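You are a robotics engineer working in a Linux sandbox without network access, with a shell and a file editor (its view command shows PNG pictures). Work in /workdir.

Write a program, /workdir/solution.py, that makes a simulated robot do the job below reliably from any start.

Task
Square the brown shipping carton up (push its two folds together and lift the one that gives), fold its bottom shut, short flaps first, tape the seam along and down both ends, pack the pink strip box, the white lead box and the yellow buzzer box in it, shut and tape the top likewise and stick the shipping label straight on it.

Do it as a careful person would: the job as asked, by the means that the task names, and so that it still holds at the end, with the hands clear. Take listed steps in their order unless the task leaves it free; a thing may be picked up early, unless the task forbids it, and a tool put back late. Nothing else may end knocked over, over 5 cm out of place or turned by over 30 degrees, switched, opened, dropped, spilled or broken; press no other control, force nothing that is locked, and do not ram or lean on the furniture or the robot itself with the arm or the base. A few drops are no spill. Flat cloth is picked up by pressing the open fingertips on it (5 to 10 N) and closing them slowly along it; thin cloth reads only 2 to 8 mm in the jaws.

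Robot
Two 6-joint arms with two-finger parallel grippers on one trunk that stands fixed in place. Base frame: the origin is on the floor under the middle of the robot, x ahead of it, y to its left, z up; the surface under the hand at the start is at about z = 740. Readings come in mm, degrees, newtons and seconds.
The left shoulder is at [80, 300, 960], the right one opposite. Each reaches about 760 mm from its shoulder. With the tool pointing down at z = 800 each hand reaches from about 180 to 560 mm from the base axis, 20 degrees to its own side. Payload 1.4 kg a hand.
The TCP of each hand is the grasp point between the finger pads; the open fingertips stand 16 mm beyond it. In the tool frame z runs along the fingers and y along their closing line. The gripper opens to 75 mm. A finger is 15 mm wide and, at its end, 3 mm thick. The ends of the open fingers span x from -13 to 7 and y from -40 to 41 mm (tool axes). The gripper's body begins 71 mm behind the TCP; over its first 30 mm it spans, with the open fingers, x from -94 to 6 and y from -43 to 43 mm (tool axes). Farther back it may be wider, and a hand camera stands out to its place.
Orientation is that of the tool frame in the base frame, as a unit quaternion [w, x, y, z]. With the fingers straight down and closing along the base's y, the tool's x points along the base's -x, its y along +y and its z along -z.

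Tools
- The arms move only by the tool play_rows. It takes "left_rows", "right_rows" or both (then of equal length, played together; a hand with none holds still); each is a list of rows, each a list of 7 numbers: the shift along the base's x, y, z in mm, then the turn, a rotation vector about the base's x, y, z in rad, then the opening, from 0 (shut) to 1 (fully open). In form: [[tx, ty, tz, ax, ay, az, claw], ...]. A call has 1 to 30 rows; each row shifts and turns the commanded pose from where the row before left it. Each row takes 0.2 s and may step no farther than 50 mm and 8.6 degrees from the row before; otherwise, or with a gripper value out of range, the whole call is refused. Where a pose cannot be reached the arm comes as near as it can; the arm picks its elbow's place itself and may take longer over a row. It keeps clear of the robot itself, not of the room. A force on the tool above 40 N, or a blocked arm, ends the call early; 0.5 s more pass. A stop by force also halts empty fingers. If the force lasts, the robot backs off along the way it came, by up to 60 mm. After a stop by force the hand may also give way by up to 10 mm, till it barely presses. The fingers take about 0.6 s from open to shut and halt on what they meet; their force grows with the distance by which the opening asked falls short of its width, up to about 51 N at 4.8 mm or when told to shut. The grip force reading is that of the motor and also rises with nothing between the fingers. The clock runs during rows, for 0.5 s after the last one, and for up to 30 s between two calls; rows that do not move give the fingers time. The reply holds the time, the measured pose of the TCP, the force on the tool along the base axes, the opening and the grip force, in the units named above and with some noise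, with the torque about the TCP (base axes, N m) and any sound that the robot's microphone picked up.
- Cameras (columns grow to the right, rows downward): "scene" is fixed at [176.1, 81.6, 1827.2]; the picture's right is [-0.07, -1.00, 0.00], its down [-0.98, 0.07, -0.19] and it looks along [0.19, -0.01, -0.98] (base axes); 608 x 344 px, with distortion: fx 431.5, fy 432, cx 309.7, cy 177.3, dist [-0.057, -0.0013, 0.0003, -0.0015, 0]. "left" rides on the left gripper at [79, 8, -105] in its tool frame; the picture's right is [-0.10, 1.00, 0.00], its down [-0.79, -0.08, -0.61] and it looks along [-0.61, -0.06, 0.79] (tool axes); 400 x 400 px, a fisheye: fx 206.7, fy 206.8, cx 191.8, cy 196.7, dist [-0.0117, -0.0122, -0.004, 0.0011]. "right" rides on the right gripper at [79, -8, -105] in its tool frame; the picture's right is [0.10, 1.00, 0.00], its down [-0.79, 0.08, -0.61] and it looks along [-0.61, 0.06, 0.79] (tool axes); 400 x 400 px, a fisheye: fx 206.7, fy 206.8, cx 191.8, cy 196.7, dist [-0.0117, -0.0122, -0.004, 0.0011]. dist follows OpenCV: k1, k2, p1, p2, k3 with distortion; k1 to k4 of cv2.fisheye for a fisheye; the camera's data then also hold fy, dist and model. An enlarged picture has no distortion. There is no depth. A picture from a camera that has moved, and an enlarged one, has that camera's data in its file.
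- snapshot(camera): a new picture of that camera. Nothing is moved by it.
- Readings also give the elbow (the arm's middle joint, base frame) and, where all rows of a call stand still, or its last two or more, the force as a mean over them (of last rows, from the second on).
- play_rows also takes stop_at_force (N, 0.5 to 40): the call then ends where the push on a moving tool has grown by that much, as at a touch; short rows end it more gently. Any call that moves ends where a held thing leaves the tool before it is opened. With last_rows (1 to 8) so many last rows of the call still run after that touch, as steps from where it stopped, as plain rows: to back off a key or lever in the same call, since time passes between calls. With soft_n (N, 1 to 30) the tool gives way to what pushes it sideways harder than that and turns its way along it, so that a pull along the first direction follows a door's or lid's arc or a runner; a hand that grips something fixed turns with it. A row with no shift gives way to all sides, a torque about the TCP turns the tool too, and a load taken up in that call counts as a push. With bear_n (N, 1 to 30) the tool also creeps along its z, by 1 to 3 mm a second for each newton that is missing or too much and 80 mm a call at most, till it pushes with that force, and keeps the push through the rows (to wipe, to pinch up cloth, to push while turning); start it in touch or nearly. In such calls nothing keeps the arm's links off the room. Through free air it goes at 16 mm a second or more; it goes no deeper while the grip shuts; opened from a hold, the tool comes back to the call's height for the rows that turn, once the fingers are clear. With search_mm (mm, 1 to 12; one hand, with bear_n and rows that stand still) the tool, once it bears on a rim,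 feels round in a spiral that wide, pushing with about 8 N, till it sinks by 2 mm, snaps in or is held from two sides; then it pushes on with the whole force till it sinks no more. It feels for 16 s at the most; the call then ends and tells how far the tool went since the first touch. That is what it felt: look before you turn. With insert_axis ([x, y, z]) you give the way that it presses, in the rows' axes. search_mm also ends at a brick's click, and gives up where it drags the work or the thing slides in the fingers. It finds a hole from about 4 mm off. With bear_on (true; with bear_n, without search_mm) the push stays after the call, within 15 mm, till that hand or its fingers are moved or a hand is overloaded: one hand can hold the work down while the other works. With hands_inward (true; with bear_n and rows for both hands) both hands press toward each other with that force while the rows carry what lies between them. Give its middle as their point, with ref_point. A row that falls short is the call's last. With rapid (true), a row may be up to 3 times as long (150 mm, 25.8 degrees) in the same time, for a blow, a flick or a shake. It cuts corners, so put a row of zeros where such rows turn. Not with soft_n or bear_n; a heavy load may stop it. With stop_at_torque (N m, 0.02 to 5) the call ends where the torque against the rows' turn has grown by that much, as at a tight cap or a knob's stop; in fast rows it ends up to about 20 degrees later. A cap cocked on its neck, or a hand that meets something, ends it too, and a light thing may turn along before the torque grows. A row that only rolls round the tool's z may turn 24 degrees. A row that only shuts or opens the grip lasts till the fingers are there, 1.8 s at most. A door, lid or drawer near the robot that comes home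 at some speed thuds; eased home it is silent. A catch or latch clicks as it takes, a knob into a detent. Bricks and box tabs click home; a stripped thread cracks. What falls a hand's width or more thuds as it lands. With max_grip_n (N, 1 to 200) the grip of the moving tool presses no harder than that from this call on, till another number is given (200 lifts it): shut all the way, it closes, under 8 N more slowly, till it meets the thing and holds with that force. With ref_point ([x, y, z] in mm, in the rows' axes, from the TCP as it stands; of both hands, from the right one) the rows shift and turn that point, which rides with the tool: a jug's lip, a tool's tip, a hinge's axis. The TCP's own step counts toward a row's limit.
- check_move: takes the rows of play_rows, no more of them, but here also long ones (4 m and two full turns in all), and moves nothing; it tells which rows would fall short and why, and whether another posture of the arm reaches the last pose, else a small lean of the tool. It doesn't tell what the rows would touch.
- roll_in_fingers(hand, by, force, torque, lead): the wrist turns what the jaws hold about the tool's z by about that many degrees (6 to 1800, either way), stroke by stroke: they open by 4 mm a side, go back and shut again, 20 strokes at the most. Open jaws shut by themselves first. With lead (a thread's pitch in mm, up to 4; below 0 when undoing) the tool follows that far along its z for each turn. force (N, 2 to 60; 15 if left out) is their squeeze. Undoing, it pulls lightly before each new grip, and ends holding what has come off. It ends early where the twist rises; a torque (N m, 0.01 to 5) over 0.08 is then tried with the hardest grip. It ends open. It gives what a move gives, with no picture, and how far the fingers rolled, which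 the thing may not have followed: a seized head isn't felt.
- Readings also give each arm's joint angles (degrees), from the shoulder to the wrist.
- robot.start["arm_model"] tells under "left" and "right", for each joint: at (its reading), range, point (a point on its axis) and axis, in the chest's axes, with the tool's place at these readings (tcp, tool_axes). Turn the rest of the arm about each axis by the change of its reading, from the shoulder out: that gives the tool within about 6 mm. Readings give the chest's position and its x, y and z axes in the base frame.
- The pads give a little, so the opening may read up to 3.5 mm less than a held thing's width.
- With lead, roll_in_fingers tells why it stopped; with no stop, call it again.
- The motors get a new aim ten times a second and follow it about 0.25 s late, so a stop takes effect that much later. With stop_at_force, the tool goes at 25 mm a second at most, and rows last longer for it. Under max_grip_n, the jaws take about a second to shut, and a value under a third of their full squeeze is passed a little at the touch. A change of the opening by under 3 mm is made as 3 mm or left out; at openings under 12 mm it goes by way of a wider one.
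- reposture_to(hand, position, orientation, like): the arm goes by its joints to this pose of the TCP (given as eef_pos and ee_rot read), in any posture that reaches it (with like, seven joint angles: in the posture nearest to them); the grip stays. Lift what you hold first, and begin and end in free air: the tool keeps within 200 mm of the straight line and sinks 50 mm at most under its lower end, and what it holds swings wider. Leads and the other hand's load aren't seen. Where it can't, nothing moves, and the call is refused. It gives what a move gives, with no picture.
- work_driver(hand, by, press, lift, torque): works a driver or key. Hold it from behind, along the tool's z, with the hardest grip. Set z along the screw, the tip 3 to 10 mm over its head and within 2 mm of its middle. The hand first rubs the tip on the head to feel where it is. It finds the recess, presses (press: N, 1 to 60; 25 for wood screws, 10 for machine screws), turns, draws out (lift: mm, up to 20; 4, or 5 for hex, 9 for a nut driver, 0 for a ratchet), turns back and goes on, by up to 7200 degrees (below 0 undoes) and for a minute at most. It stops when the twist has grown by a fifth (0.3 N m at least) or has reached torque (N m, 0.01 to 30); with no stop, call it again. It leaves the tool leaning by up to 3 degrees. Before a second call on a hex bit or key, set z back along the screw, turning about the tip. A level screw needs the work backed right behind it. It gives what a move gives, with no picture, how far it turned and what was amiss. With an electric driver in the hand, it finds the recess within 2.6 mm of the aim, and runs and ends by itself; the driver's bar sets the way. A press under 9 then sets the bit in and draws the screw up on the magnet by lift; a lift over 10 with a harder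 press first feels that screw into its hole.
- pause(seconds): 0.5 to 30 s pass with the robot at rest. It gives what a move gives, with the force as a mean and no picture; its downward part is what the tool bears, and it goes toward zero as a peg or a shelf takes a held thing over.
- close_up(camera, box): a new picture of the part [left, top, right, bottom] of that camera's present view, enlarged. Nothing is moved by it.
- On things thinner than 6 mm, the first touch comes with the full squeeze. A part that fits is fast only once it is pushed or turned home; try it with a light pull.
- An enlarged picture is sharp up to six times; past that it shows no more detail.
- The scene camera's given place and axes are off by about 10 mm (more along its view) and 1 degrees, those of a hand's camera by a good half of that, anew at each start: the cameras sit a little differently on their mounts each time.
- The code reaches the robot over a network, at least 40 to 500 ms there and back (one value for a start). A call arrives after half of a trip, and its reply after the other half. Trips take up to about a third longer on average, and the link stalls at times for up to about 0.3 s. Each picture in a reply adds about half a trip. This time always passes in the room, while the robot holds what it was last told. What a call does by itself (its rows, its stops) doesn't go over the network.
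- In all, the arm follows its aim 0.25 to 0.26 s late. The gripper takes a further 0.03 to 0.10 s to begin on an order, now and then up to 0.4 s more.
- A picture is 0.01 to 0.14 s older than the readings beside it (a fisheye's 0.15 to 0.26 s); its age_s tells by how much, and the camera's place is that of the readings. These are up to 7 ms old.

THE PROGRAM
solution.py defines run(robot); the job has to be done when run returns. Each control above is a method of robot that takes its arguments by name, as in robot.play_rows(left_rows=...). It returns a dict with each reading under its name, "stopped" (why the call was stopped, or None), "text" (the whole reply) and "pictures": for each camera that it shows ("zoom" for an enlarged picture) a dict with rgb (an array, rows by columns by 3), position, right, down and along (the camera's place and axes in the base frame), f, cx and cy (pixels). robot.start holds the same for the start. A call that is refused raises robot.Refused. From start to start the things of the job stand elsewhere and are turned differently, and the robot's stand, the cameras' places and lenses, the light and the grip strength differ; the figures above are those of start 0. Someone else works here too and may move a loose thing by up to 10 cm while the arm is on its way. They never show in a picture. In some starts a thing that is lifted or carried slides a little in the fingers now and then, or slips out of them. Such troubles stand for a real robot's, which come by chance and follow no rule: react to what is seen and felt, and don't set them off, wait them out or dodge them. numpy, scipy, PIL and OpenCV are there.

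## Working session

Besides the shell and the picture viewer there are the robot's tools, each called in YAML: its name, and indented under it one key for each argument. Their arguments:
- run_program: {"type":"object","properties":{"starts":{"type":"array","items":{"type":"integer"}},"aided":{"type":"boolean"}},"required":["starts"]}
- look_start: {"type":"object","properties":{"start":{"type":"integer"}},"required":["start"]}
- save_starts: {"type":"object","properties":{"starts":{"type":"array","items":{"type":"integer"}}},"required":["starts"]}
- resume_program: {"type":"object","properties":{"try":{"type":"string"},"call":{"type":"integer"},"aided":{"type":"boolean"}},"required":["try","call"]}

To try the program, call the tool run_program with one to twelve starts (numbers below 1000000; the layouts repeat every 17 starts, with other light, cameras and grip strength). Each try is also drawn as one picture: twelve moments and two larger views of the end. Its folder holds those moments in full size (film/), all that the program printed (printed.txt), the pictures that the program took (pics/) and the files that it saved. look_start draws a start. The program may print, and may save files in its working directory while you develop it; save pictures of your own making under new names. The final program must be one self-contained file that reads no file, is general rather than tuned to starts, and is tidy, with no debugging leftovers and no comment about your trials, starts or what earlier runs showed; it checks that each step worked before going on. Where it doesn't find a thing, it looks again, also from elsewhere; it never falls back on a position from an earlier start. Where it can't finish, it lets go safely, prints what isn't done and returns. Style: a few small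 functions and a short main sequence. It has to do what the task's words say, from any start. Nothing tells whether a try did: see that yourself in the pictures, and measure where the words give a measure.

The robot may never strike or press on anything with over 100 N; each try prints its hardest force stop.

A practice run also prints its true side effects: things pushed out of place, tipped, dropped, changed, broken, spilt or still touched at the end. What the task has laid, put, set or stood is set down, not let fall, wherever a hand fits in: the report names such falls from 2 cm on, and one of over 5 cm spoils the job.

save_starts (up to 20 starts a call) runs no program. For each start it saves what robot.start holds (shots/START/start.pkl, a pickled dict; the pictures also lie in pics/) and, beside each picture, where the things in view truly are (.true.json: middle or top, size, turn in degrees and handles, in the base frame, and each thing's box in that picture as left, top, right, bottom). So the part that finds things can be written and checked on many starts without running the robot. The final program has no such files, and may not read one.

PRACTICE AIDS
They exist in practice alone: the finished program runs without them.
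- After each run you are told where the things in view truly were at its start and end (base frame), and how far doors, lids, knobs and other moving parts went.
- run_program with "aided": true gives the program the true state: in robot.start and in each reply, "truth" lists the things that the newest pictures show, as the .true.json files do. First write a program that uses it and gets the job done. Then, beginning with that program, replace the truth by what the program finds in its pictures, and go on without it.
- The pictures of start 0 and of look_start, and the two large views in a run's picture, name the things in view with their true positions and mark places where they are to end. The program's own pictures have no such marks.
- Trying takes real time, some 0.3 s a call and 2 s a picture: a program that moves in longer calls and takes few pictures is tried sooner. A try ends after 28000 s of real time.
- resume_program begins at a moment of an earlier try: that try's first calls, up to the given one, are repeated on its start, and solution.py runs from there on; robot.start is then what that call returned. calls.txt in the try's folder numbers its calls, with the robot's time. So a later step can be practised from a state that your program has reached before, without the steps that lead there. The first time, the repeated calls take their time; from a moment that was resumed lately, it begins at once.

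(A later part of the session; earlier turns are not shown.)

```bash
cd /workdir && wc -l fin/*.py && cat d.sh && cat dall.sh && cat fin/plan.py
```

```text
   108 fin/cal.py
    46 fin/cam.py
    76 fin/carton.py
   117 fin/dev.py
   351 fin/fold.py
   217 fin/handle.py
   123 fin/hands.py
   314 fin/job.py
   136 fin/kin.py
    49 fin/mask.py
    71 fin/plan.py
   265 fin/rig.py
   130 fin/see.py
   127 fin/things.py
   115 fin/track.py
   238 fin/world.py
    22 fin/x1.py
    18 fin/x2.py
  2523 total
# d.sh REAL LAST [run step]
cd /workdir; echo "SPY='$SPY'; FILM=${FILM:-0}; REAL=$1; LAST=$2; RESUME=$([ -n "$3" ] && echo "('$3',$4)" || echo None)" > /tmp/conf.py
python3 build.py fin/{kin,cam,plan,rig,mask,cal,see,things,carton,hands,track,world,handle,fold,job,dev}.py /tmp/conf.py
[ -n "$3" ] && python3 -c "
import pickle; print('resume at call',pickle.load(open('/workdir/runs/$3/ck%02d.pkl'%$4,'rb'))['dev']['n'])"; true
cd /workdir; (python3 dry.py 0 1 2 3 4 5 6 7 8 > /tmp/a.txt &  python3 dry.py 9 10 11 12 13 14 15 16 > /tmp/b.txt; wait); cat /tmp/a.txt /tmp/b.txt | sed 's/np.float64//; s/array//' | grep -v "^    " | cut -c1-110 > /tmp/all.txt
bash dshow.sh
from kin import *

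TABLE = 740.0
FIXED = [(pose((0, 0, TABLE - 200)), (2000, 2000, 200)), (pose((0, 0, 672)), (182, 430, 200)),
         (pose((60, 300, 900)), (62, 62, 85)), (pose((60, -300, 900)), (62, 62, 85)), (pose((-40, 0, 1300)), (40, 70, 500))]


def balls(hand, q, width, held=()):
    """Spheres (x, y, z, radius) that cover the hand, the forearm and what the hand holds."""
    T, points, _ = chain(hand, q)
    finger = [(-3, 2, 9, 8), (-7, 6, -12, 13), (-10, 12, -38, 17), (-38, 10, -45, 15), (-10, 24, -72, 20), (-72, 16, -72, 20)]
    own = [(x, s * (y + width / 2), z, r) for x, y, z, r in finger for s in (1, -1)]
    own += [(x, y, -86, 21) for x in (-9, -44, -79) for y in (-28, 28)]
    own += [(79, 8 * SIDE[hand], -105, 22), (38, 0, -118, 14), (-44, 0, -130, 38), (-85, 0, -125, 26)]
    own = np.array(own + list(held), float)
    own[:, :3] = apply(T, own[:, :3])
    arm = [np.r_[points[4], 40]] + [np.r_[points[3] + s * (points[2] - points[3]), 40] for s in (0, 0.25, 0.5, 0.75, 1)]
    return np.vstack([own, arm])


def whole_arm(hand, T, width, held=()):
    """Spheres that also cover the upper arm, for the other arm to keep clear of."""
    q = joints_for(hand, T)[0]
    points = chain(hand, q)[1]
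    return np.vstack([balls(hand, q, width, held)] + [np.r_[points[1] + s * (points[2] - points[1]), 40] for s in (0, 0.25, 0.5, 0.75)])


def clearance(spheres, blocks, others=None):
    """Least distance of spheres from blocks (pose, half sizes) and from other spheres."""
    least = np.inf
    for T, half in blocks:
        d = np.abs((spheres[:, :3] - T[:3, 3]) @ T[:3, :3]) - half
        least = min(least, (np.linalg.norm(d.clip(0), axis=1) + d.max(1).clip(None, 0) - spheres[:, 3]).min())
    if others is not None:
        apart = np.linalg.norm(spheres[:, None, :3] - others[:, :3], axis=2) - spheres[:, 3:] - others[:, 3]
        least = min(least, apart.min() - 10)
    return least


def plan_path(start, goal, shape, room, want=22.0):
    """Joint angles from start to goal that keep shape(q) clear by room(spheres), with as few bends as needed."""
    ends = [(shape(q), room(shape(q))) for q in (start, goal)]

    def steps(a, b):
        return np.linspace(a, b, int(np.abs(b - a).max() / 3) + 2)[1:]

    def slack(way, floor):
        least = 0.0
        for q in way[np.argsort(np.arange(len(way)) * 0.618 % 1)]:
            s = shape(q)
            need = min([want] + [free - 2 + 0.12 * np.abs(s - end).max() for end, free in ends])
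            least = min(least, room(s) - need)
            if least <= floor:
                break
        return least
    random = np.random.default_rng(0)
    high = vec((start[0] + goal[0]) / 2, -5, 80, 50, 0, (start[5] + goal[5]) / 2)
    best, score = None, -np.inf
    for k in range(500):
        shares = [(), (0.5,), (0.15, 0.85)][min(k, 1 + k % 2)]
        lift, wide = random.uniform(0, min(1, 0.15 + k / 60)), min(35, 4 + k / 6)
        vias = [start + s * (goal - start) for s in shares]
        vias = [np.clip(q + lift * (high - q) + random.normal(0, wide, 6) * (1, .6, .8, 1, 1, 1), JOINT_LOW + 6, JOINT_HIGH - 6) for q in vias]
        corners = [start] + vias + [goal]
        way = np.vstack([steps(a, b) for a, b in zip(corners, corners[1:])])
        free = slack(way, score)
        if free > score:
            best, score = way, free
        if score >= 0:
            break
    return best, score
```

```bash
cd /workdir && cat fin/job.py
```

```text
from fold import *

TAPE_RUN = {'up': [(126, -52, 25), (126, -34, 25), (126, -16, 25)],
            'over': [(132, -4, 25), (132, 22, 24), (112, 26, 23), (96, 24, 22), (94, 20, 22)],
            'first half': [(92, 14, 22), (65, 14, 21), (35, 14, 20), (5, 14, 18)],
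            'second half': [(-25, 14, 6), (-60, 14, -10), (-92, 14, -25)],
            'edge': [(-104, 14, -30)],
            'round': [(-120, 22, -38), (-138, 16, -48), (-138, -16, -55), (-134, -22, -55)],
            'down': [(-126, -22, -55), (-126, -40, -55), (-126, -56, -55)],
            'cut': [(-132, -58, -28)],
            'away': [(-160, -72, -25)]}
TIPPING = [(0, 882), (15, 898), (30, 903), (45, 898), (60, 880), (72, 855), (80, 835), (82, 819)]
LABEL_ASIDE = -29


def taping_poses(S):
    run = [TAPE_RUN[part][-1] for part in ('second half', 'down', 'away')] + [TAPE_RUN['round'][2], (140, -52, 25)]
    return {'right': [gun_at(S, *step) @ GRIP_TO_TAPE for step in run],
            'left': [end_tool(S, 'left', (80, 0, 3), 34), side_tool(S, (-15, 100, 25)), side_tool(S, (0, 55, 25))]}


def gun_room(S, blocks):
    """How far the running gun and its hand keep from the room, the robot and the arm that holds the carton."""
    start, end = gun_at(S, 150, -52, 25), [gun_at(S, *step) for step in TAPE_RUN['edge'] + TAPE_RUN['round'] + TAPE_RUN['down'][2:]]
    guns, holder = np.vstack([gun_bulk(G) for G in end]), whole_arm('left', side_tool(S, (0, 55, 0)), 0)
    fingers = np.vstack([balls('right', joints_for('right', G @ GRIP_TO_TAPE)[0], 22)[:12] for G in end])
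    return min(clearance(gun_bulk(start), blocks[1:]), clearance(guns, blocks[1:], holder) + 12, clearance(fingers, [], holder) - 45)


def run_gun(rig, S, part, pressing=NONE, speed=35):
    """Run the roller along a part of the seam with a force given in the carton's axes; gives S shifted to where the roller felt it."""
    arm, force = rig.arms['right'], S[:3, :3] @ pressing
    way = units(force)
    for step in TAPE_RUN[part]:
        rig.firm({'right': [gun_at(S, *step) @ arm.hold]}, {'right': force}, {'right': way}, speed=speed, spin=14 if part == 'cut' else 25)
        S = shifted(S, way * np.clip(0.7 * way @ (apply(arm.at(), arm.point) - apply(arm.aim, arm.point)), -2, 4))
    gunlog(rig, S, part)  #D
    return S


def hold_shut(rig):
    """Hold the long flaps down with the left hand and bring the gun before the carton's right end."""
    S = reach(rig, lambda S: {'left': end_tool(S, 'left', (80, 0, 68), 34)}, 1, 'near', 'far')
    check(long_flaps_beyond(rig, 30), 'a long flap stands up')
    rig.move({'left': end_tool(S, 'left', (80, 0, 20), 34)}, push={'left': -6 * Z}, speed=40)
    rig.move({'left': end_tool(S, 'left', (80, 0, 3), 34)}, {'left': 40 / 75}, {'left': -14 * Z}, speed=30)
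    note_carton(rig, rig.carton.changed(near=90, far=90))
    S = reach(rig, lambda S: {'right': gun_at(S, 160, -30, 25) @ rig.arms['right'].hold}, None, 'near', 'far')
    check(long_flaps_beyond(rig, 72), 'the long flaps are not held shut')
    return S


def lay_tape(rig, S):
    """Tape up the right end, along the seam and down the left end, and cut; the left hand makes way and holds the carton."""
    left = rig.arms['left']
    gunlog(rig, S, 'ready')  #D
    rig.move({'right': gun_at(S, 140, -52, 25) @ rig.arms['right'].hold})
    rig.settle('right')
    run_gun(rig, S, 'up', -5 * X, 25)
    run_gun(rig, S, 'over')
    felt = run_gun(rig, S, 'first half', -6 * Z)
    rig.move({'left': [shifted(left.aim, 25 * Z), shifted(left.aim, 35 * Z + 70 * S[:3, 1]), side_tool(S, (-50, 135, 25))]}, {'left': 0}, {'left': NONE})
    felt = run_gun(rig, felt, 'second half', -6 * Z)
    rig.move({'left': [side_tool(S, (-15, 100, 25)), side_tool(S, (0, 55, 25))]})
    rig.move({'left': side_tool(S, (0, 55, 0))}, push={'left': -12 * Z}, speed=40)
    run_gun(rig, felt, 'edge', -6 * Z)
    run_gun(rig, felt, 'round')
    felt = run_gun(rig, felt, 'down', 5 * X, 25)
    run_gun(rig, felt, 'cut', 3 * X)
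    rig.relax('right')
    run_gun(rig, felt, 'away', speed=30)
    rig.relax('right')
    rig.move({'left': [side_tool(S, (0, 60, 30)), side_tool(S, (-30, 130, 30))]}, push={'left': NONE})


def look_at_seam(rig):
    """Pictures of the seam and of both its ends."""
    S = rig.carton.S
    for hand in SIDE:
        bring_camera(rig, hand, apply(S, (-SIDE[hand] * 114, 0, -10)), S[:3, :3] @ unit((-SIDE[hand], 0, 0.6)))
    views = glance(rig, S[:3, 3])
    keep('seam', views, S=S, angles=rig.carton.angles)  #D
    return views


def tape_seam(rig):
    """Tape the seam that is uppermost, along it and down both ends."""
    fold_long_flaps(rig)
    usual = Carton(seam_frame(390, -80, rig.carton.S[2, 3], 45), **rig.carton.angles)
    slide_carton(rig, *site(rig, usual, taping_poses, (0, -4, 4, -8, 8, -12, 12), gun_room))
    go_to_posture(rig, 'left')
    take_gun(rig)
    lift(rig, 'right', by=90 * Z)
    lay_tape(rig, hold_shut(rig))
    go_to_posture(rig, 'left')
    lift(rig, 'right', by=150 * Z)
    rig.travel('right', shifted(rig.things['gun'] @ rig.arms['right'].hold, 70 * Z))
    put(rig, 'gun', rig.things['gun'])
    see_carton(rig)
    views = look_at_seam(rig)
    S = see_carton(rig, 'near', 'far')
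    check(long_flaps_beyond(rig, 70), 'the tape does not hold the seam')
    note_carton(rig, rig.carton.changed(near=90, far=90))
    log('    bare', bare_lengths(views, S))  #D
    check(max(bare_lengths(views, S)) < 14, 'the tape does not cover the seam and both its ends')


def tipping_poses(S):
    frames = [pose((*S[:2, 3], z), S[:3, :3] @ turn(X, -angle)) for angle, z in TIPPING[::2] + TIPPING[-1:]]
    return {hand: [clamp_tool(frames[0], hand, 30)] + [clamp_tool(K, hand) for K in frames] + [clamp_tool(frames[-1], hand, 25)] for hand in SIDE}


def tip_over(rig):
    """Tip the carton on its side between both hands."""
    goal, will_do = site(rig, Carton(seam_frame(415, 0, BOTTOM_UP), **rig.carton.angles), tipping_poses)
    slide_carton(rig, goal, will_do)

    def clamps(K, out=0):
        return {hand: clamp_tool(K, hand, out) for hand in SIDE}
    K = reach(rig, lambda S: clamps(shifted(S, -51.5 * Z), 30), 0.73) @ pose(-51.5 * Z)
    rig.move(clamps(K, 12))
    rig.settle(*SIDE)
    rig.move(clamps(K), push={hand: SIDE[hand] * 10 * K[:3, 0] for hand in SIDE}, speed=30)
    note_carton(rig, Carton(pose((*goal[:2, 3], TABLE + 79), goal[:3, :3] @ turn(X, -90)) @ pose(50.5 * Z), **rig.carton.angles).turned_over())
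    way = [pose((*G[:2, 3], z), G[:3, :3] @ turn(X, -angle)) for angle, z in TIPPING for G in [blend(K, goal, angle / 82)]]
    rig.move({hand: [clamps(G)[hand] for G in way] for hand in SIDE}, speed=60)
    status(rig, 'tipped')  #D
    rig.move({hand: [clamps(way[-1], 12)[hand], shifted(clamps(way[-1], 25)[hand], 20 * Z)] for hand in SIDE}, push=dict.fromkeys(SIDE, NONE), speed=60)
    see_carton(rig)
    lift(rig, *SIDE, by=70 * Z)
    go_to_posture(rig, 'right')


def packing_tool(S, name, height=0):
    """The hand with a box at this height over its place in the carton; it leans, as it is wider than the box."""
    (along, lean), off, tilt = BOX_PLACES[name]
    aside = np.sign(lean) * np.interp(height, (48, 130), (16, 6))
    T = S @ pose((along, aside, BOXES[name][2] / 2 - 92 + height), turn(Z, 180)) @ box_grip(BOXES[name], off, tilt)
    T = about(T[:3, 3], S[:3, 1], np.interp(height, (85, 130), (tilt, min(tilt, 0))) - tilt) @ T
    T = about(T[:3, 3], S[:3, 0], np.interp(height, (130, 220), (0, 25))) @ T
    return about(T[:3, 3] + 72 * Z, S[:3, 0], lean * np.interp(height, (48, 130), (1, 0))) @ T


def packing_poses(S):
    return {'left': [short_tool(S, 'left', 0)] + [packing_tool(S, name, height) for name in BOXES for height in (130, 220)], 'right': [short_tool(S, 'right', 0)]}


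def packing_site(rig):
    return site(rig, Carton(seam_frame(385, 45, UPRIGHT), other=90), packing_poses)


def turn_over(rig):
    """Tip the carton on its side, then stand it on its bottom by a top flap."""
    if not rig.carton.angles['other']:
        tip_over(rig)
    if rig.carton.lies():
        stand_up(rig, packing_site(rig)[0], -5)
        rig.move({'left': rig.arms['left'].aim}, {'left': 0.7}, {'left': NONE}, rest=2)
        lift(rig, 'left', by=-55 * rig.arms['left'].aim[:3, 2])
        see_carton(rig, *FLAPS)


def lower_box(rig, name):
    """Lower the held box to the carton's floor; tells whether it got there."""
    left = rig.arms['left']
    S = reach(rig, lambda S: {'left': packing_tool(S, name, 220)}, None)
    rig.move({'left': packing_tool(S, name, 175)}, speed=70)
    for height in (130, 85, 48, 22, -2):
        rig.move({'left': packing_tool(S, name, height)}, speed=70 if height > 30 else 35)
        rig.settle('left', tries=2 if height > 0 else 0)
        status(rig, 'down %d' % height, ['left'])  #D
        if left.at()[2, 3] > left.aim[2, 3] + 13:
            rig.move({'left': [packing_tool(S, name, back) for back in (48, 85, 130, 175, 220) if back > height]})
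            return False
    release(rig, name)
    rig.move({'left': [packing_tool(S, name, height) for height in (35, 85, 130, 175, 200)]})
    return True


def lies_packed(rig, name):
    """Whether the left camera sees a box at its place in the carton."""
    along, lean = BOX_PLACES[name][0]
    top = see_carton(rig) @ pose((along, 36 * np.sign(lean), BOXES[name][2] - 96))
    share = covered([rig.look('left')], {'grey': 1, 'pink': 1, 'lemon': 1}, top, BOXES[name])
    log('    packed %.2f' % share)  #D
    return share > 0.25


def fetch_box(rig, name):
    clear_site(rig)
    return pick(rig, name, packing_grip(rig, name, rig.things[name])[0])


def pack(rig):
    """Set the three boxes down side by side in the carton."""
    for name in [name for name in BOX_PLACES if name in rig.things]:
        if (np.abs(apply(inv(rig.carton.S), rig.things[name][:3, 3])[:2]) > (110, 75)).any():
            check(any(fetch_box(rig, name) for _ in range(4)), 'the %s box could not be picked up' % name)
            check(any(lower_box(rig, name) for _ in range(3)), 'the %s box does not go into the carton' % name)
            check(lies_packed(rig, name), 'the %s box is not in the carton' % name)
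            boxlog(rig)  #D
        del rig.things[name]
        rig.blocks.pop(name, None)


def label_tool(S, grip, back, height):
    return S @ pose((-back, LABEL_ASIDE, height + 2), turn(Z, 180)) @ grip


def label_pull(F, azimuth, pitch):
    """The hand before the label's free end, on it, and peeling it off the feeder."""
    grip = F @ label_grip(azimuth, pitch)
    return [F @ label_grip(azimuth, pitch, -30), grip, shifted(grip, -25 * F[:3, 0] + 20 * Z), shifted(F @ label_grip(azimuth, pitch - 8), -40 * F[:3, 0] + 120 * Z)]


def take_label(rig):
    """Slide the carton to where it can be labelled, and pull the label off the feeder."""
    ways = itertools.product(range(-40, 41, 10), (30, 22, 38, 46))
    way, value = choose(ways, lambda w: 0.1 * abs(w[0]) + 0.2 * abs(w[1] - 30), lambda w: ease(rig, 'right', label_pull(rig.things['label'], *w), solid(rig, 'label'), 40))
    log('label grip', way, value)  #D
    grip = label_grip(0.82 * way[0], way[1] + 2)
    usual = Carton(seam_frame(400, 20, UPRIGHT, 0), **rig.carton.angles)
    slide_carton(rig, *site(rig, usual, lambda S: {'right': [label_tool(S, grip, 23, 110), label_tool(S, grip, 0, 6), label_tool(S, grip, -50, 22)]}, range(-30, 31, 10)))
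    go_to_posture(rig, 'left')
    F = reach_thing(rig, 'right', 'label', label_grip(*way, -30), 40 / 75)
    check(F is not None, 'the label feeder has moved')
    rig.move({'right': F @ label_grip(*way)}, speed=40)
    rig.settle('right')
    rig.grip({'right': 0})
    rig.move({'right': label_pull(F, *way)[2:]}, speed=50)
    labellog(rig, 'up')  #D
    check(covered([rig.look('right')], {'white': 1}, F, LABEL) < 0.25, 'the label has stayed on its feeder')
    del rig.things['label']
    rig.arms['right'].carry('label', grip, [(*apply(grip, (-3, 0, z)), 42) for z in (40, 90)])


def dab(rig, S, along, across=0):
    """Press the left fingertips on a spot of the label."""
    def spot(height):
        return aimed(apply(S, (along, LABEL_ASIDE + across, height + 5)), -68, 48)
    rig.travel('left', spot(22), 0)
    rig.move({'left': spot(0)}, push={'left': -7 * Z}, speed=15)
    status(rig, 'dab', ['left'])  #D


def lay_label(rig):
    """Lay the label on the top, along the seam; the left hand tacks it while the right one lets go."""
    right = rig.arms['right']
    grip = right.hold
    S = reach(rig, lambda S: {'right': label_tool(S, grip, 23, 112)}, None)
    labellog(rig, 'over')  #D
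    for back, height in ((23, 85), (15, 60), (5, 35), (0, 15), (0, 6)):
        rig.move({'right': label_tool(S, grip, back, height)}, speed=40)
        rig.settle('right')
    dab(rig, S, -40)
    rig.move({'right': label_tool(S, grip, 0, 11)}, {'right': 14 / 75})
    rig.move({'right': shifted(label_tool(S, grip, 0, 22), -47 * unit(right.aim[:3, 2] * (1, 1, 0)))}, speed=30)
    right.carry(None)
    go_to_posture(rig, 'right')
    lift(rig, 'left', by=22 * Z)


def stick_label(rig):
    """Stick the label on, press it down all over and see that it sits straight."""
    if 'label' in rig.things:
        take_label(rig)
    if rig.arms['right'].load:
        lay_label(rig)
    for spot in ((0, 0), (42, 0), (42, 22), (0, 22), (-42, 22), (-42, -22), (0, -22), (42, -22)):
        dab(rig, rig.carton.S, *spot)
        lift(rig, 'left', by=22 * Z)
    labellog(rig, 'end')  #D
    label = label_on(look_at_seam(rig), see_carton(rig))
    log('    label at', label is not None and (label[:2, 3], azimuth_of(label[:3, 0])))  #D
    check(label is not None and abs(label[1, 0]) < np.sin(np.radians(9)), 'the label does not sit straight on the top')


def withdraw(rig):
    for hand in SIDE:
        go_to_posture(rig, hand)


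def attempt(rig, step, tries=4):
    """Do a step; after a mishap let go, look again and take the step up from where things stand."""
    for k in range(tries):
        try:
            if k and rig.carton is not None:
                find_carton(rig)
                for name in list(rig.things):
                    locate(rig, name)
            return step(rig)
        except (Failed, rig.robot.Refused) as mishap:
            log('MISHAP', mishap, 'call', DEV['n'])  #D
            let_go(rig)
            if k == tries - 1:
                raise Failed(mishap)


STEPS = [(survey, 'finding the things'), (erect, 'squaring the carton up'),
         (fold_bottom_short_flaps, "folding the bottom's short flaps"), (fold_long_flaps, "folding the bottom's long flaps"),
         (tape_seam, 'taping the bottom'), (turn_over, 'turning the carton over'), (pack, 'packing the boxes'),
         (fold_top_short_flaps, "folding the top's short flaps"), (fold_long_flaps, "folding the top's long flaps"),
         (tape_seam, 'taping the top'), (put_gun_back, 'putting the tape gun back'), (stick_label, 'sticking the label on'),
         (withdraw, 'drawing the hands back')]


def run(robot):
    rig = Rig(robot)
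    for k, (step, _) in enumerate(STEPS):
        try:
            attempt(rig, step)
        except Failed as mishap:
            print('Stopped, as %s. Not done: %s.' % (mishap, ', '.join(aim for _, aim in STEPS[k:])))
            return
```

```bash
cd /workdir && cat fin/handle.py && cat fin/hands.py
```

```text
from world import *

GUN_BALLS = vec((-135, -17, 0, 22), (-95, -17, 0, 22), (-50, -17, 0, 25), (36, 8, 0, 58), (100, -30, 0, 30), (138, -48, 0, 28))
BOX_PLACES = {'white': ((-52, 14), 34, 10), 'yellow': ((61, 14), -26, -18), 'pink': ((0, -12), 0, -2)}
Handling = namedtuple('Handling', 'hand width claw squeeze hover height load')
HANDLING = {'gun': Handling('right', 22, 0.75, 200, 80, 30, (GUN_BALLS, 4.7, (20, -5, 0), ROLLER)),
            **{name: Handling('left', size[1] - 1, 1, 25, 60, 52, ([(x * (size[0] / 2 - 25), 0, 0, 30) for x in (-1, 0, 1)], 1.5)) for name, size in BOXES.items()}}


def grip_ease(rig, name, T, grip, *ignored):
    """How easily the hand takes a thing at T with this grip."""
    how = HANDLING[name]
    return ease(rig, how.hand, [shifted(T @ grip, z * Z) for z in (0, how.hover)], solid(rig, name, *ignored), 75 * how.claw)


def pick(rig, name, grip):
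    """Lift a thing off the table; tells whether the hand has it."""
    how = HANDLING[name]
    arm, T = rig.arms[how.hand], reach_thing(rig, how.hand, name, shifted(grip, how.hover * Z), how.claw)
    if T is None:
        return False
    for height in (30, 0):
        rig.move({how.hand: shifted(T @ grip, height * Z)}, speed=60)
        rig.settle(how.hand)
    if arrived(rig, how.hand):
        rig.grip({how.hand: 0}, max_grip_n=how.squeeze)
    status(rig, 'grip', [how.hand])  #D
    if abs(arm.width - how.width) > 5:
        rig.grip({how.hand: how.claw}, max_grip_n=200)
        lift(rig, how.hand, by=how.hover * Z)
        return False
    arm.carry(name, grip, *how.load)
    arm.least_width = how.width - 12
    del rig.blocks[name]
    lift(rig, how.hand, by=how.height * Z)
    return True


def release(rig, name):
    """Take the weight off the hand and open it just enough."""
    how = HANDLING[name]
    arm = rig.arms[how.hand]
    arm.carry(None)
    rig.move({how.hand: shifted(arm.at(), Z)})
    rig.grip({how.hand: how.claw if name == 'gun' else (how.width + 14) / 75}, max_grip_n=200)


def put(rig, name, T):
    """Set a held thing down on the table."""
    how = HANDLING[name]
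    goal = T @ rig.arms[how.hand].hold
    rig.travel(how.hand, shifted(goal, how.height * Z), speed=120)
    rig.move({how.hand: shifted(goal, 15 * Z)}, speed=70)
    rig.settle(how.hand)
    rig.move({how.hand: shifted(goal, -4 * Z)}, speed=30)
    release(rig, name)
    remember(rig, name, T)
    lift(rig, how.hand, by=how.hover * Z)
    locate(rig, name)


def let_go(rig):
    """Put back what the hands carry, open them and draw them back."""
    for hand, arm in rig.arms.items():
        if arm.load in HANDLING and arm.width < arm.least_width:
            T = arm.at() @ inv(arm.hold)
            remember(rig, arm.load, pose((*T[:2, 3], rig.things[arm.load][2, 3]), turn(Z, azimuth_of(T[:3, 0]))))
            arm.carry(None)
        arm.least_width, arm.trim = 0.0, np.zeros(6)
    for hand, arm in sorted(rig.arms.items(), key=lambda item: item[1].load is not None):
        with suppress(Failed):
            rig.move({hand: arm.at()}, push={hand: NONE})
            if arm.load is None:
                rig.grip({hand: max(arm.claw, 0.25)}, max_grip_n=200)
            lift(rig, hand, by=40 * Z - 50 * arm.aim[:3, 2])
        with suppress(Failed):
            if arm.load in HANDLING:
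                put(rig, arm.load, rig.things[arm.load])
            if arm.load is None:
                arm.carry(None)
                go_to_posture(rig, hand)


def packing_grip(rig, name, B):
    """The grip on a box at B with which it goes into the carton, and how easily the hand takes it."""
    grips = [pose(R=turn(Z, a)) @ box_grip(BOXES[name], *BOX_PLACES[name][1:]) for a in (0, 180)]
    return max(((grip, grip_ease(rig, name, B, grip)) for grip in grips), key=lambda g: g[1])


def out_of_the_way(name, B):
    corners = apply(B, CUBE * BOXES[name] / 2)
    return corners[:, 1].min() > 280 or corners[:, 0].min() > 570 and corners[:, 1].min() > 100


def parking(rig, name, tried):
    """A grip on a box, not yet tried, and a free place on the left, out of the carton's way, from which the box can be packed."""
    size, B = BOXES[name], rig.things[name]
    others = [rig.blocks[other] for other in (*BOXES, 'carton') if other != name and other in rig.blocks]

    def grip_for(flip, off, tilt, side):
        grip = box_grip(size, off, tilt)
        return pose(R=turn(Z, flip)) @ about(grip[:3, 3], X, side) @ grip

    def spot_worth(spot):
        P = pose((*spot[:2], B[2, 3]), turn(Z, spot[2]))
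        rim = apply(P, block(size))
        if not out_of_the_way(name, P) or rim[:, 0].min() < rig.edge + 10 or clearance(np.c_[rim, np.full(len(rim), 22)], others) < 0:
            return -99
        return min(packing_grip(rig, name, P)[1], grip_ease(rig, name, P, grip))
    grips = [g for g in itertools.product((0, 180), (0, -20, 20), range(-60, 41, 10), (0, -12, 12)) if g[2] + abs(g[3]) < 45 and (name, g[0], g[2]) not in tried]
    way, value = choose(grips, lambda g: 0.04 * abs(g[1]) + 0.06 * abs(g[2]) + 0.3 * abs(g[3]), lambda g: grip_ease(rig, name, B, grip_for(*g)))
    log('parking', name, way, '%.0f' % value)  #D
    if value > 0:
        grip = grip_for(*way)
        spots = itertools.product(range(240, 641, 20), range(310, 511, 15), range(0, 360, 20))
        spot, room = choose(spots, lambda s: 0.01 * np.hypot(s[0] - B[0, 3], s[1] - 400) + 0.5 * abs(np.sin(np.radians(s[2]))), spot_worth)
        log('     to', spot, '%.0f' % room)  #D
        if room > 0:
            tried.add((name, way[0], way[2]))
            return grip, pose((*spot[:2], B[2, 3]), turn(Z, spot[2]))


def drag_box(rig, name):
    """Press on a box that the jaws cannot get round and draw it toward the open table."""
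    size, B = BOXES[name], rig.things[name]
    by = 75 * unit(vec(430, 300, B[2, 3]) - B[:3, 3])

    def press(way):
        return aimed(apply(B, (size / 2 - (14, 12, 0)) * (*way[:2], 1)), *way[2:])
    ways = itertools.product((0, -1, 1), (0, -1, 1), range(0, 360, 45), (10, 30, 50), (0, -60, 60))
    way, value = choose(ways, lambda w: abs(w[0]) + abs(w[1]) + 0.05 * w[3], lambda w: ease(rig, 'left', [shifted(press(w), b) for b in (45 * Z, 8 * Z, by + 8 * Z)], solid(rig, name), 0))
    log('drag', name, way, '%.0f' % value)  #D
    check(value > -4, 'the %s box is out of reach' % name)
    rig.travel('left', shifted(press(way), 45 * Z), 0)
    rig.move({'left': shifted(press(way), 10 * Z)})
    rig.settle('left')
    rig.move({'left': press(way)}, push={'left': -4 * Z}, speed=15)
    rig.firm({'left': [shifted(press(way), s * by) for s in (0.3, 0.6, 1)]}, {'left': 2 * unit(by) - 4 * Z}, {'left': Z}, speed=50)
    lift(rig, 'left', by=70 * Z)
    remember(rig, name, shifted(B, by))
    for other in BOXES.keys() & rig.things.keys():
        locate(rig, other)


def clear_site(rig):
    """Move the boxes that are in the carton's way, or that cannot be packed from where they are."""
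    tried = set()
    for _ in range(12):
        awkward = [name for name, B in rig.things.items() if name in BOXES and (not out_of_the_way(name, B) or packing_grip(rig, name, B)[1] < 3)]
        if not awkward:
            return
        plans = ((name, parking(rig, name, tried)) for name in sorted(awkward, key=lambda name: -rig.things[name][1, 3]))
        name, plan = next(((name, plan) for name, plan in plans if plan), (awkward[0], None))
        if plan is None:
            drag_box(rig, name)
        elif pick(rig, name, plan[0]):
            put(rig, name, plan[1])
    raise Failed('the boxes could not be moved aside')


def gun_bulk(G):
    return np.c_[apply(G, GUN_BALLS[:, :3]), GUN_BALLS[:, 3]]


def turning_grip(rig, *places):
    """The grip by which the gun is best moved between these places."""
    grips = {tilt: tool((-58, -17, -6), slanted(0, tilt), x=-X, point=NONE) for tilt in range(-5, 51, 5)}
    tilt, value = choose(grips, lambda tilt: 0.1 * abs(tilt - 25), lambda tilt: min(grip_ease(rig, 'gun', G, grips[tilt], 'carton') for G in places))
    log('turning grip', tilt, '%.0f' % value)  #D
    return grips[tilt]


def shift_gun(rig, goal, grip):
    """Set the gun, which lies on its side, down elsewhere."""
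    if pick(rig, 'gun', grip):
        G = rig.things['gun']
        rig.gun_home = G if rig.gun_home is None else rig.gun_home
        rig.move({'right': [shifted(blend(G, goal, s) @ grip, 30 * Z) for s in (0.25, 0.5, 0.75, 1)]})
        put(rig, 'gun', goal)


def gun_stand(rig, turning):
    """A place near the gun from which the hand can take it the way that taping needs; None if its present place will do."""
    home, blocks = rig.things['gun'], solid(rig, 'gun', 'carton')

    def worth(change, grips=(turning, GRIP_TO_TAPE)):
        G = slid(home, change)
        parts = gun_bulk(G)
        fits = min(-315 - (parts[:, 1] + parts[:, 3]).max(), parts[3, 0] - rig.edge - 70, parts[2, 0] - rig.edge, parts[:, 1].min() - rig.wall + 1270) + 10
        fits = min(fits, clearance(parts, blocks[1:]) - 5, *(clearance(gun_bulk(blend(home, G, s)), blocks[1:]) - min(5, clearance(gun_bulk(home), blocks[1:])) + 10 for s in (0.2, 0.4, 0.7)))
        return fits if fits < 0 else min(fits, *(grip_ease(rig, 'gun', G, grip, 'carton') for grip in grips))
    here = worth((0, 0, 0), [GRIP_TO_TAPE])
    if here < 3:
        change, value = choose(itertools.product(range(-220, 81, 20), range(-140, 161, 20), range(-20, 91, 10)), lambda c: 0.02 * np.linalg.norm(c), worth)
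        log('gun stand', change, '%.0f -> %.0f' % (here, value))  #D
        return slid(home, change) if value > here + 8 else None


def take_gun(rig):
    """Pick the gun up the way that taping needs, after turning it on the table if need be."""
    for _ in range(7):
        turning = turning_grip(rig, rig.things['gun'])
        stand = gun_stand(rig, turning)
        if stand is not None:
            shift_gun(rig, stand, turning)
        elif pick(rig, 'gun', GRIP_TO_TAPE):
            rig.gun_home = rig.things['gun'] if rig.gun_home is None else rig.gun_home
            return
    raise Failed('the tape gun could not be picked up')


def put_gun_back(rig):
    for _ in range(5):
        if rig.gun_home is None or (gap(rig.things['gun'], rig.gun_home) < vec(20, 10)).all():
            return
        shift_gun(rig, rig.gun_home, turning_grip(rig, rig.gun_home, rig.things['gun']))
    raise Failed('the tape gun is not back in its place')
from rig import *

ROLLER = vec(141.5, -50.5, 0)
SHORT_FOLD = [(150, 40, 52, 26, 15), (105, 40, 52, 26, 15), (85, 40, 50, 26, 15), (70, 38, 44, 28, 15), (60, 22, 24, 32, 8), (56, 8, -3, 38, 3), (60, 0, -27, 42, 0)]


def tool(p, z, x=None, y=None, point=TIP):
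    """Tool pose with the fingertips at p and the fingers along z."""
    R = axes(z, x=x, y=y)
    return pose(np.asarray(p, float) - R @ point, R)


def slanted(azimuth, tilt):
    """The direction that leans from straight down toward an azimuth."""
    return turn(Z, azimuth) @ turn(Y, -tilt) @ -Z


def aimed(p, azimuth, tilt, roll=0):
    fingers = slanted(azimuth, tilt)
    return tool(p, fingers, x=turn(fingers, roll) @ -Z)


def azimuth_of(v):
    return np.degrees(np.arctan2(v[1], v[0]))


def natural(hand, p, tilt):
    """The hand leaning away from its shoulder."""
    return aimed(p, azimuth_of(p - arm_base(hand)), tilt)


def seam_frame(x, y, z, swivel=0):
    """Frame of a carton's opening: x along the seam to the right, y away from the robot."""
    return pose((x, y, z), turn(Z, swivel - 90))


def end_tool(S, hand, p, slope, lean=0):
    """A hand that reaches in from its own end of the opening S, jaws across the seam; p's x counts toward that end."""
    end = -SIDE[hand]
    R = turn(X, lean) @ axes(slanted(0, -end * slope), x=vec(end, 0, -1))
    return S @ pose(vec(*p) * (end, 1, 1) - R @ TIP, R)


def short_tool(S, hand, stage):
    """A hand on its way to folding the short flap at its end."""
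    return end_tool(S, hand, SHORT_FOLD[stage][:3], *SHORT_FOLD[stage][3:])


def fold_tools(F, angle, out=(0, 0), up=0):
    """Both hands on the two folds of the lying carton, whose walls stand at this angle; F lies under its lower wall."""
    astride = np.interp(angle, (45, 86), (0, 1))
    fold = vec(111 + out[1] - 7 * astride, -25, 7 + up + 5 * astride) + turn(Y, -angle) @ (150, 0, 0)
    right = tool(fold, slanted(0, -30 - angle / 8), x=-Y, point=TIP + (0, 9, 0))
    return {'left': F @ tool((-115 - out[0], -25, 2 + up), slanted(0, 35), x=-Y), 'right': F @ about(fold, right[:3, 1], -10) @ right}


def lip_tool(S, off, deep=22):
    """The left hand's jaws round the upper flap of a lying carton, coming from above and from the left."""
    along, across = turn(X, -28) @ -Z, turn(X, -28) @ Y
    return S @ pose((0, 77, 77) + along * deep + across * off, axes(along * np.cos(0.66) + X * np.sin(0.66), x=-X))


def hang_tool(S):
    """The left hand that holds the standing carton by its far flap."""
    return S @ pose((0, 77, 55), axes(slanted(0, 38), x=-X))


def wall_tool(S, angle, off=10, z=-20):
    """The left hand's far finger outside the left wall, which stands at this angle."""
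    p = vec(-110, 75, z) + turn(Z, angle) @ (-100, off, 0)
    return end_tool(S, 'left', (-p[0], p[1] - 38, z), 48)


def flap_tool(S, angle=0, height=54, out=88):
    """The left hand's fingers astride the far flap, which is folded by this angle."""
    return about(apply(S, (0, 77, 0)), S[:3, 0], angle) @ end_tool(S, 'left', (out, 77, height), 69)


def bridge_tool(S, p):
    """The right hand lying over both short flaps."""
    return S @ tool(p, slanted(194, 47), x=turn(Z, 14) @ (-1, 0, 1))


def near_tool(S, angle, height):
    """The open right hand's near fingertip on the near flap, which is folded by this angle."""
    return end_tool(S, 'right', vec(-25, -39, 0) + turn(X, -angle) @ (0, -5, height), 34)


def corner_tool(S, hand, out=0, shy=0):
    """Open jaws round an upright edge of the carton: the far left one, or the near right one, where shy keeps the hand off the robot's trunk."""
    end, swivel = -SIDE[hand], azimuth_of(S[:3, 1])
    outward = unit((end, -end, 0))
    azimuth, twist, tilt = (45 - 0.75 * swivel, 12 - 0.5 * swivel, 48) if hand == 'left' else (20 - 0.6 * swivel + 25 * shy, -8, 48 - 13 * shy)
    return S @ tool(vec(end * 114, -end * 79, -26) + outward * (out - 21), slanted(azimuth_of(-outward) + azimuth, tilt), y=-turn(Z, twist + 90) @ outward)


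def clamp_tool(K, hand, out=0):
    """Open fingertips on an end wall of the carton whose middle is K."""
    end = -SIDE[hand]
    R = turn(X, -33) @ axes((-end * np.cos(0.244), np.sin(0.244), 0), x=Y)
    return K @ pose(vec(end * (114 + out), -25, 8) - R @ TIP, R)


def gun_at(S, along, height, lean):
    """Pose of the tape gun whose roller is at this place over the seam and which runs to the left."""
    R = turn(Y, lean) @ np.column_stack([-Z, X, -Y])
    return S @ pose((along, 0, height) - R @ ROLLER, R)


def side_tool(S, p):
    """The left hand reaching onto the carton from its far side."""
    return aimed(apply(S, p), azimuth_of(S[:3, 1]) - 143, 60, -60)


def box_grip(size, off, tilt, deep=17):
    return tool((-off, 0, size[2] / 2 - deep), slanted(0, tilt), x=X)


def label_grip(azimuth, pitch, deep=14):
    return tool((deep - 57, 0, 0), slanted(azimuth, 90 - pitch), y=Z)


GRIP_TO_TAPE = tool((-42, -17, -5), slanted(0, 15), x=X, point=np.zeros(3))
```

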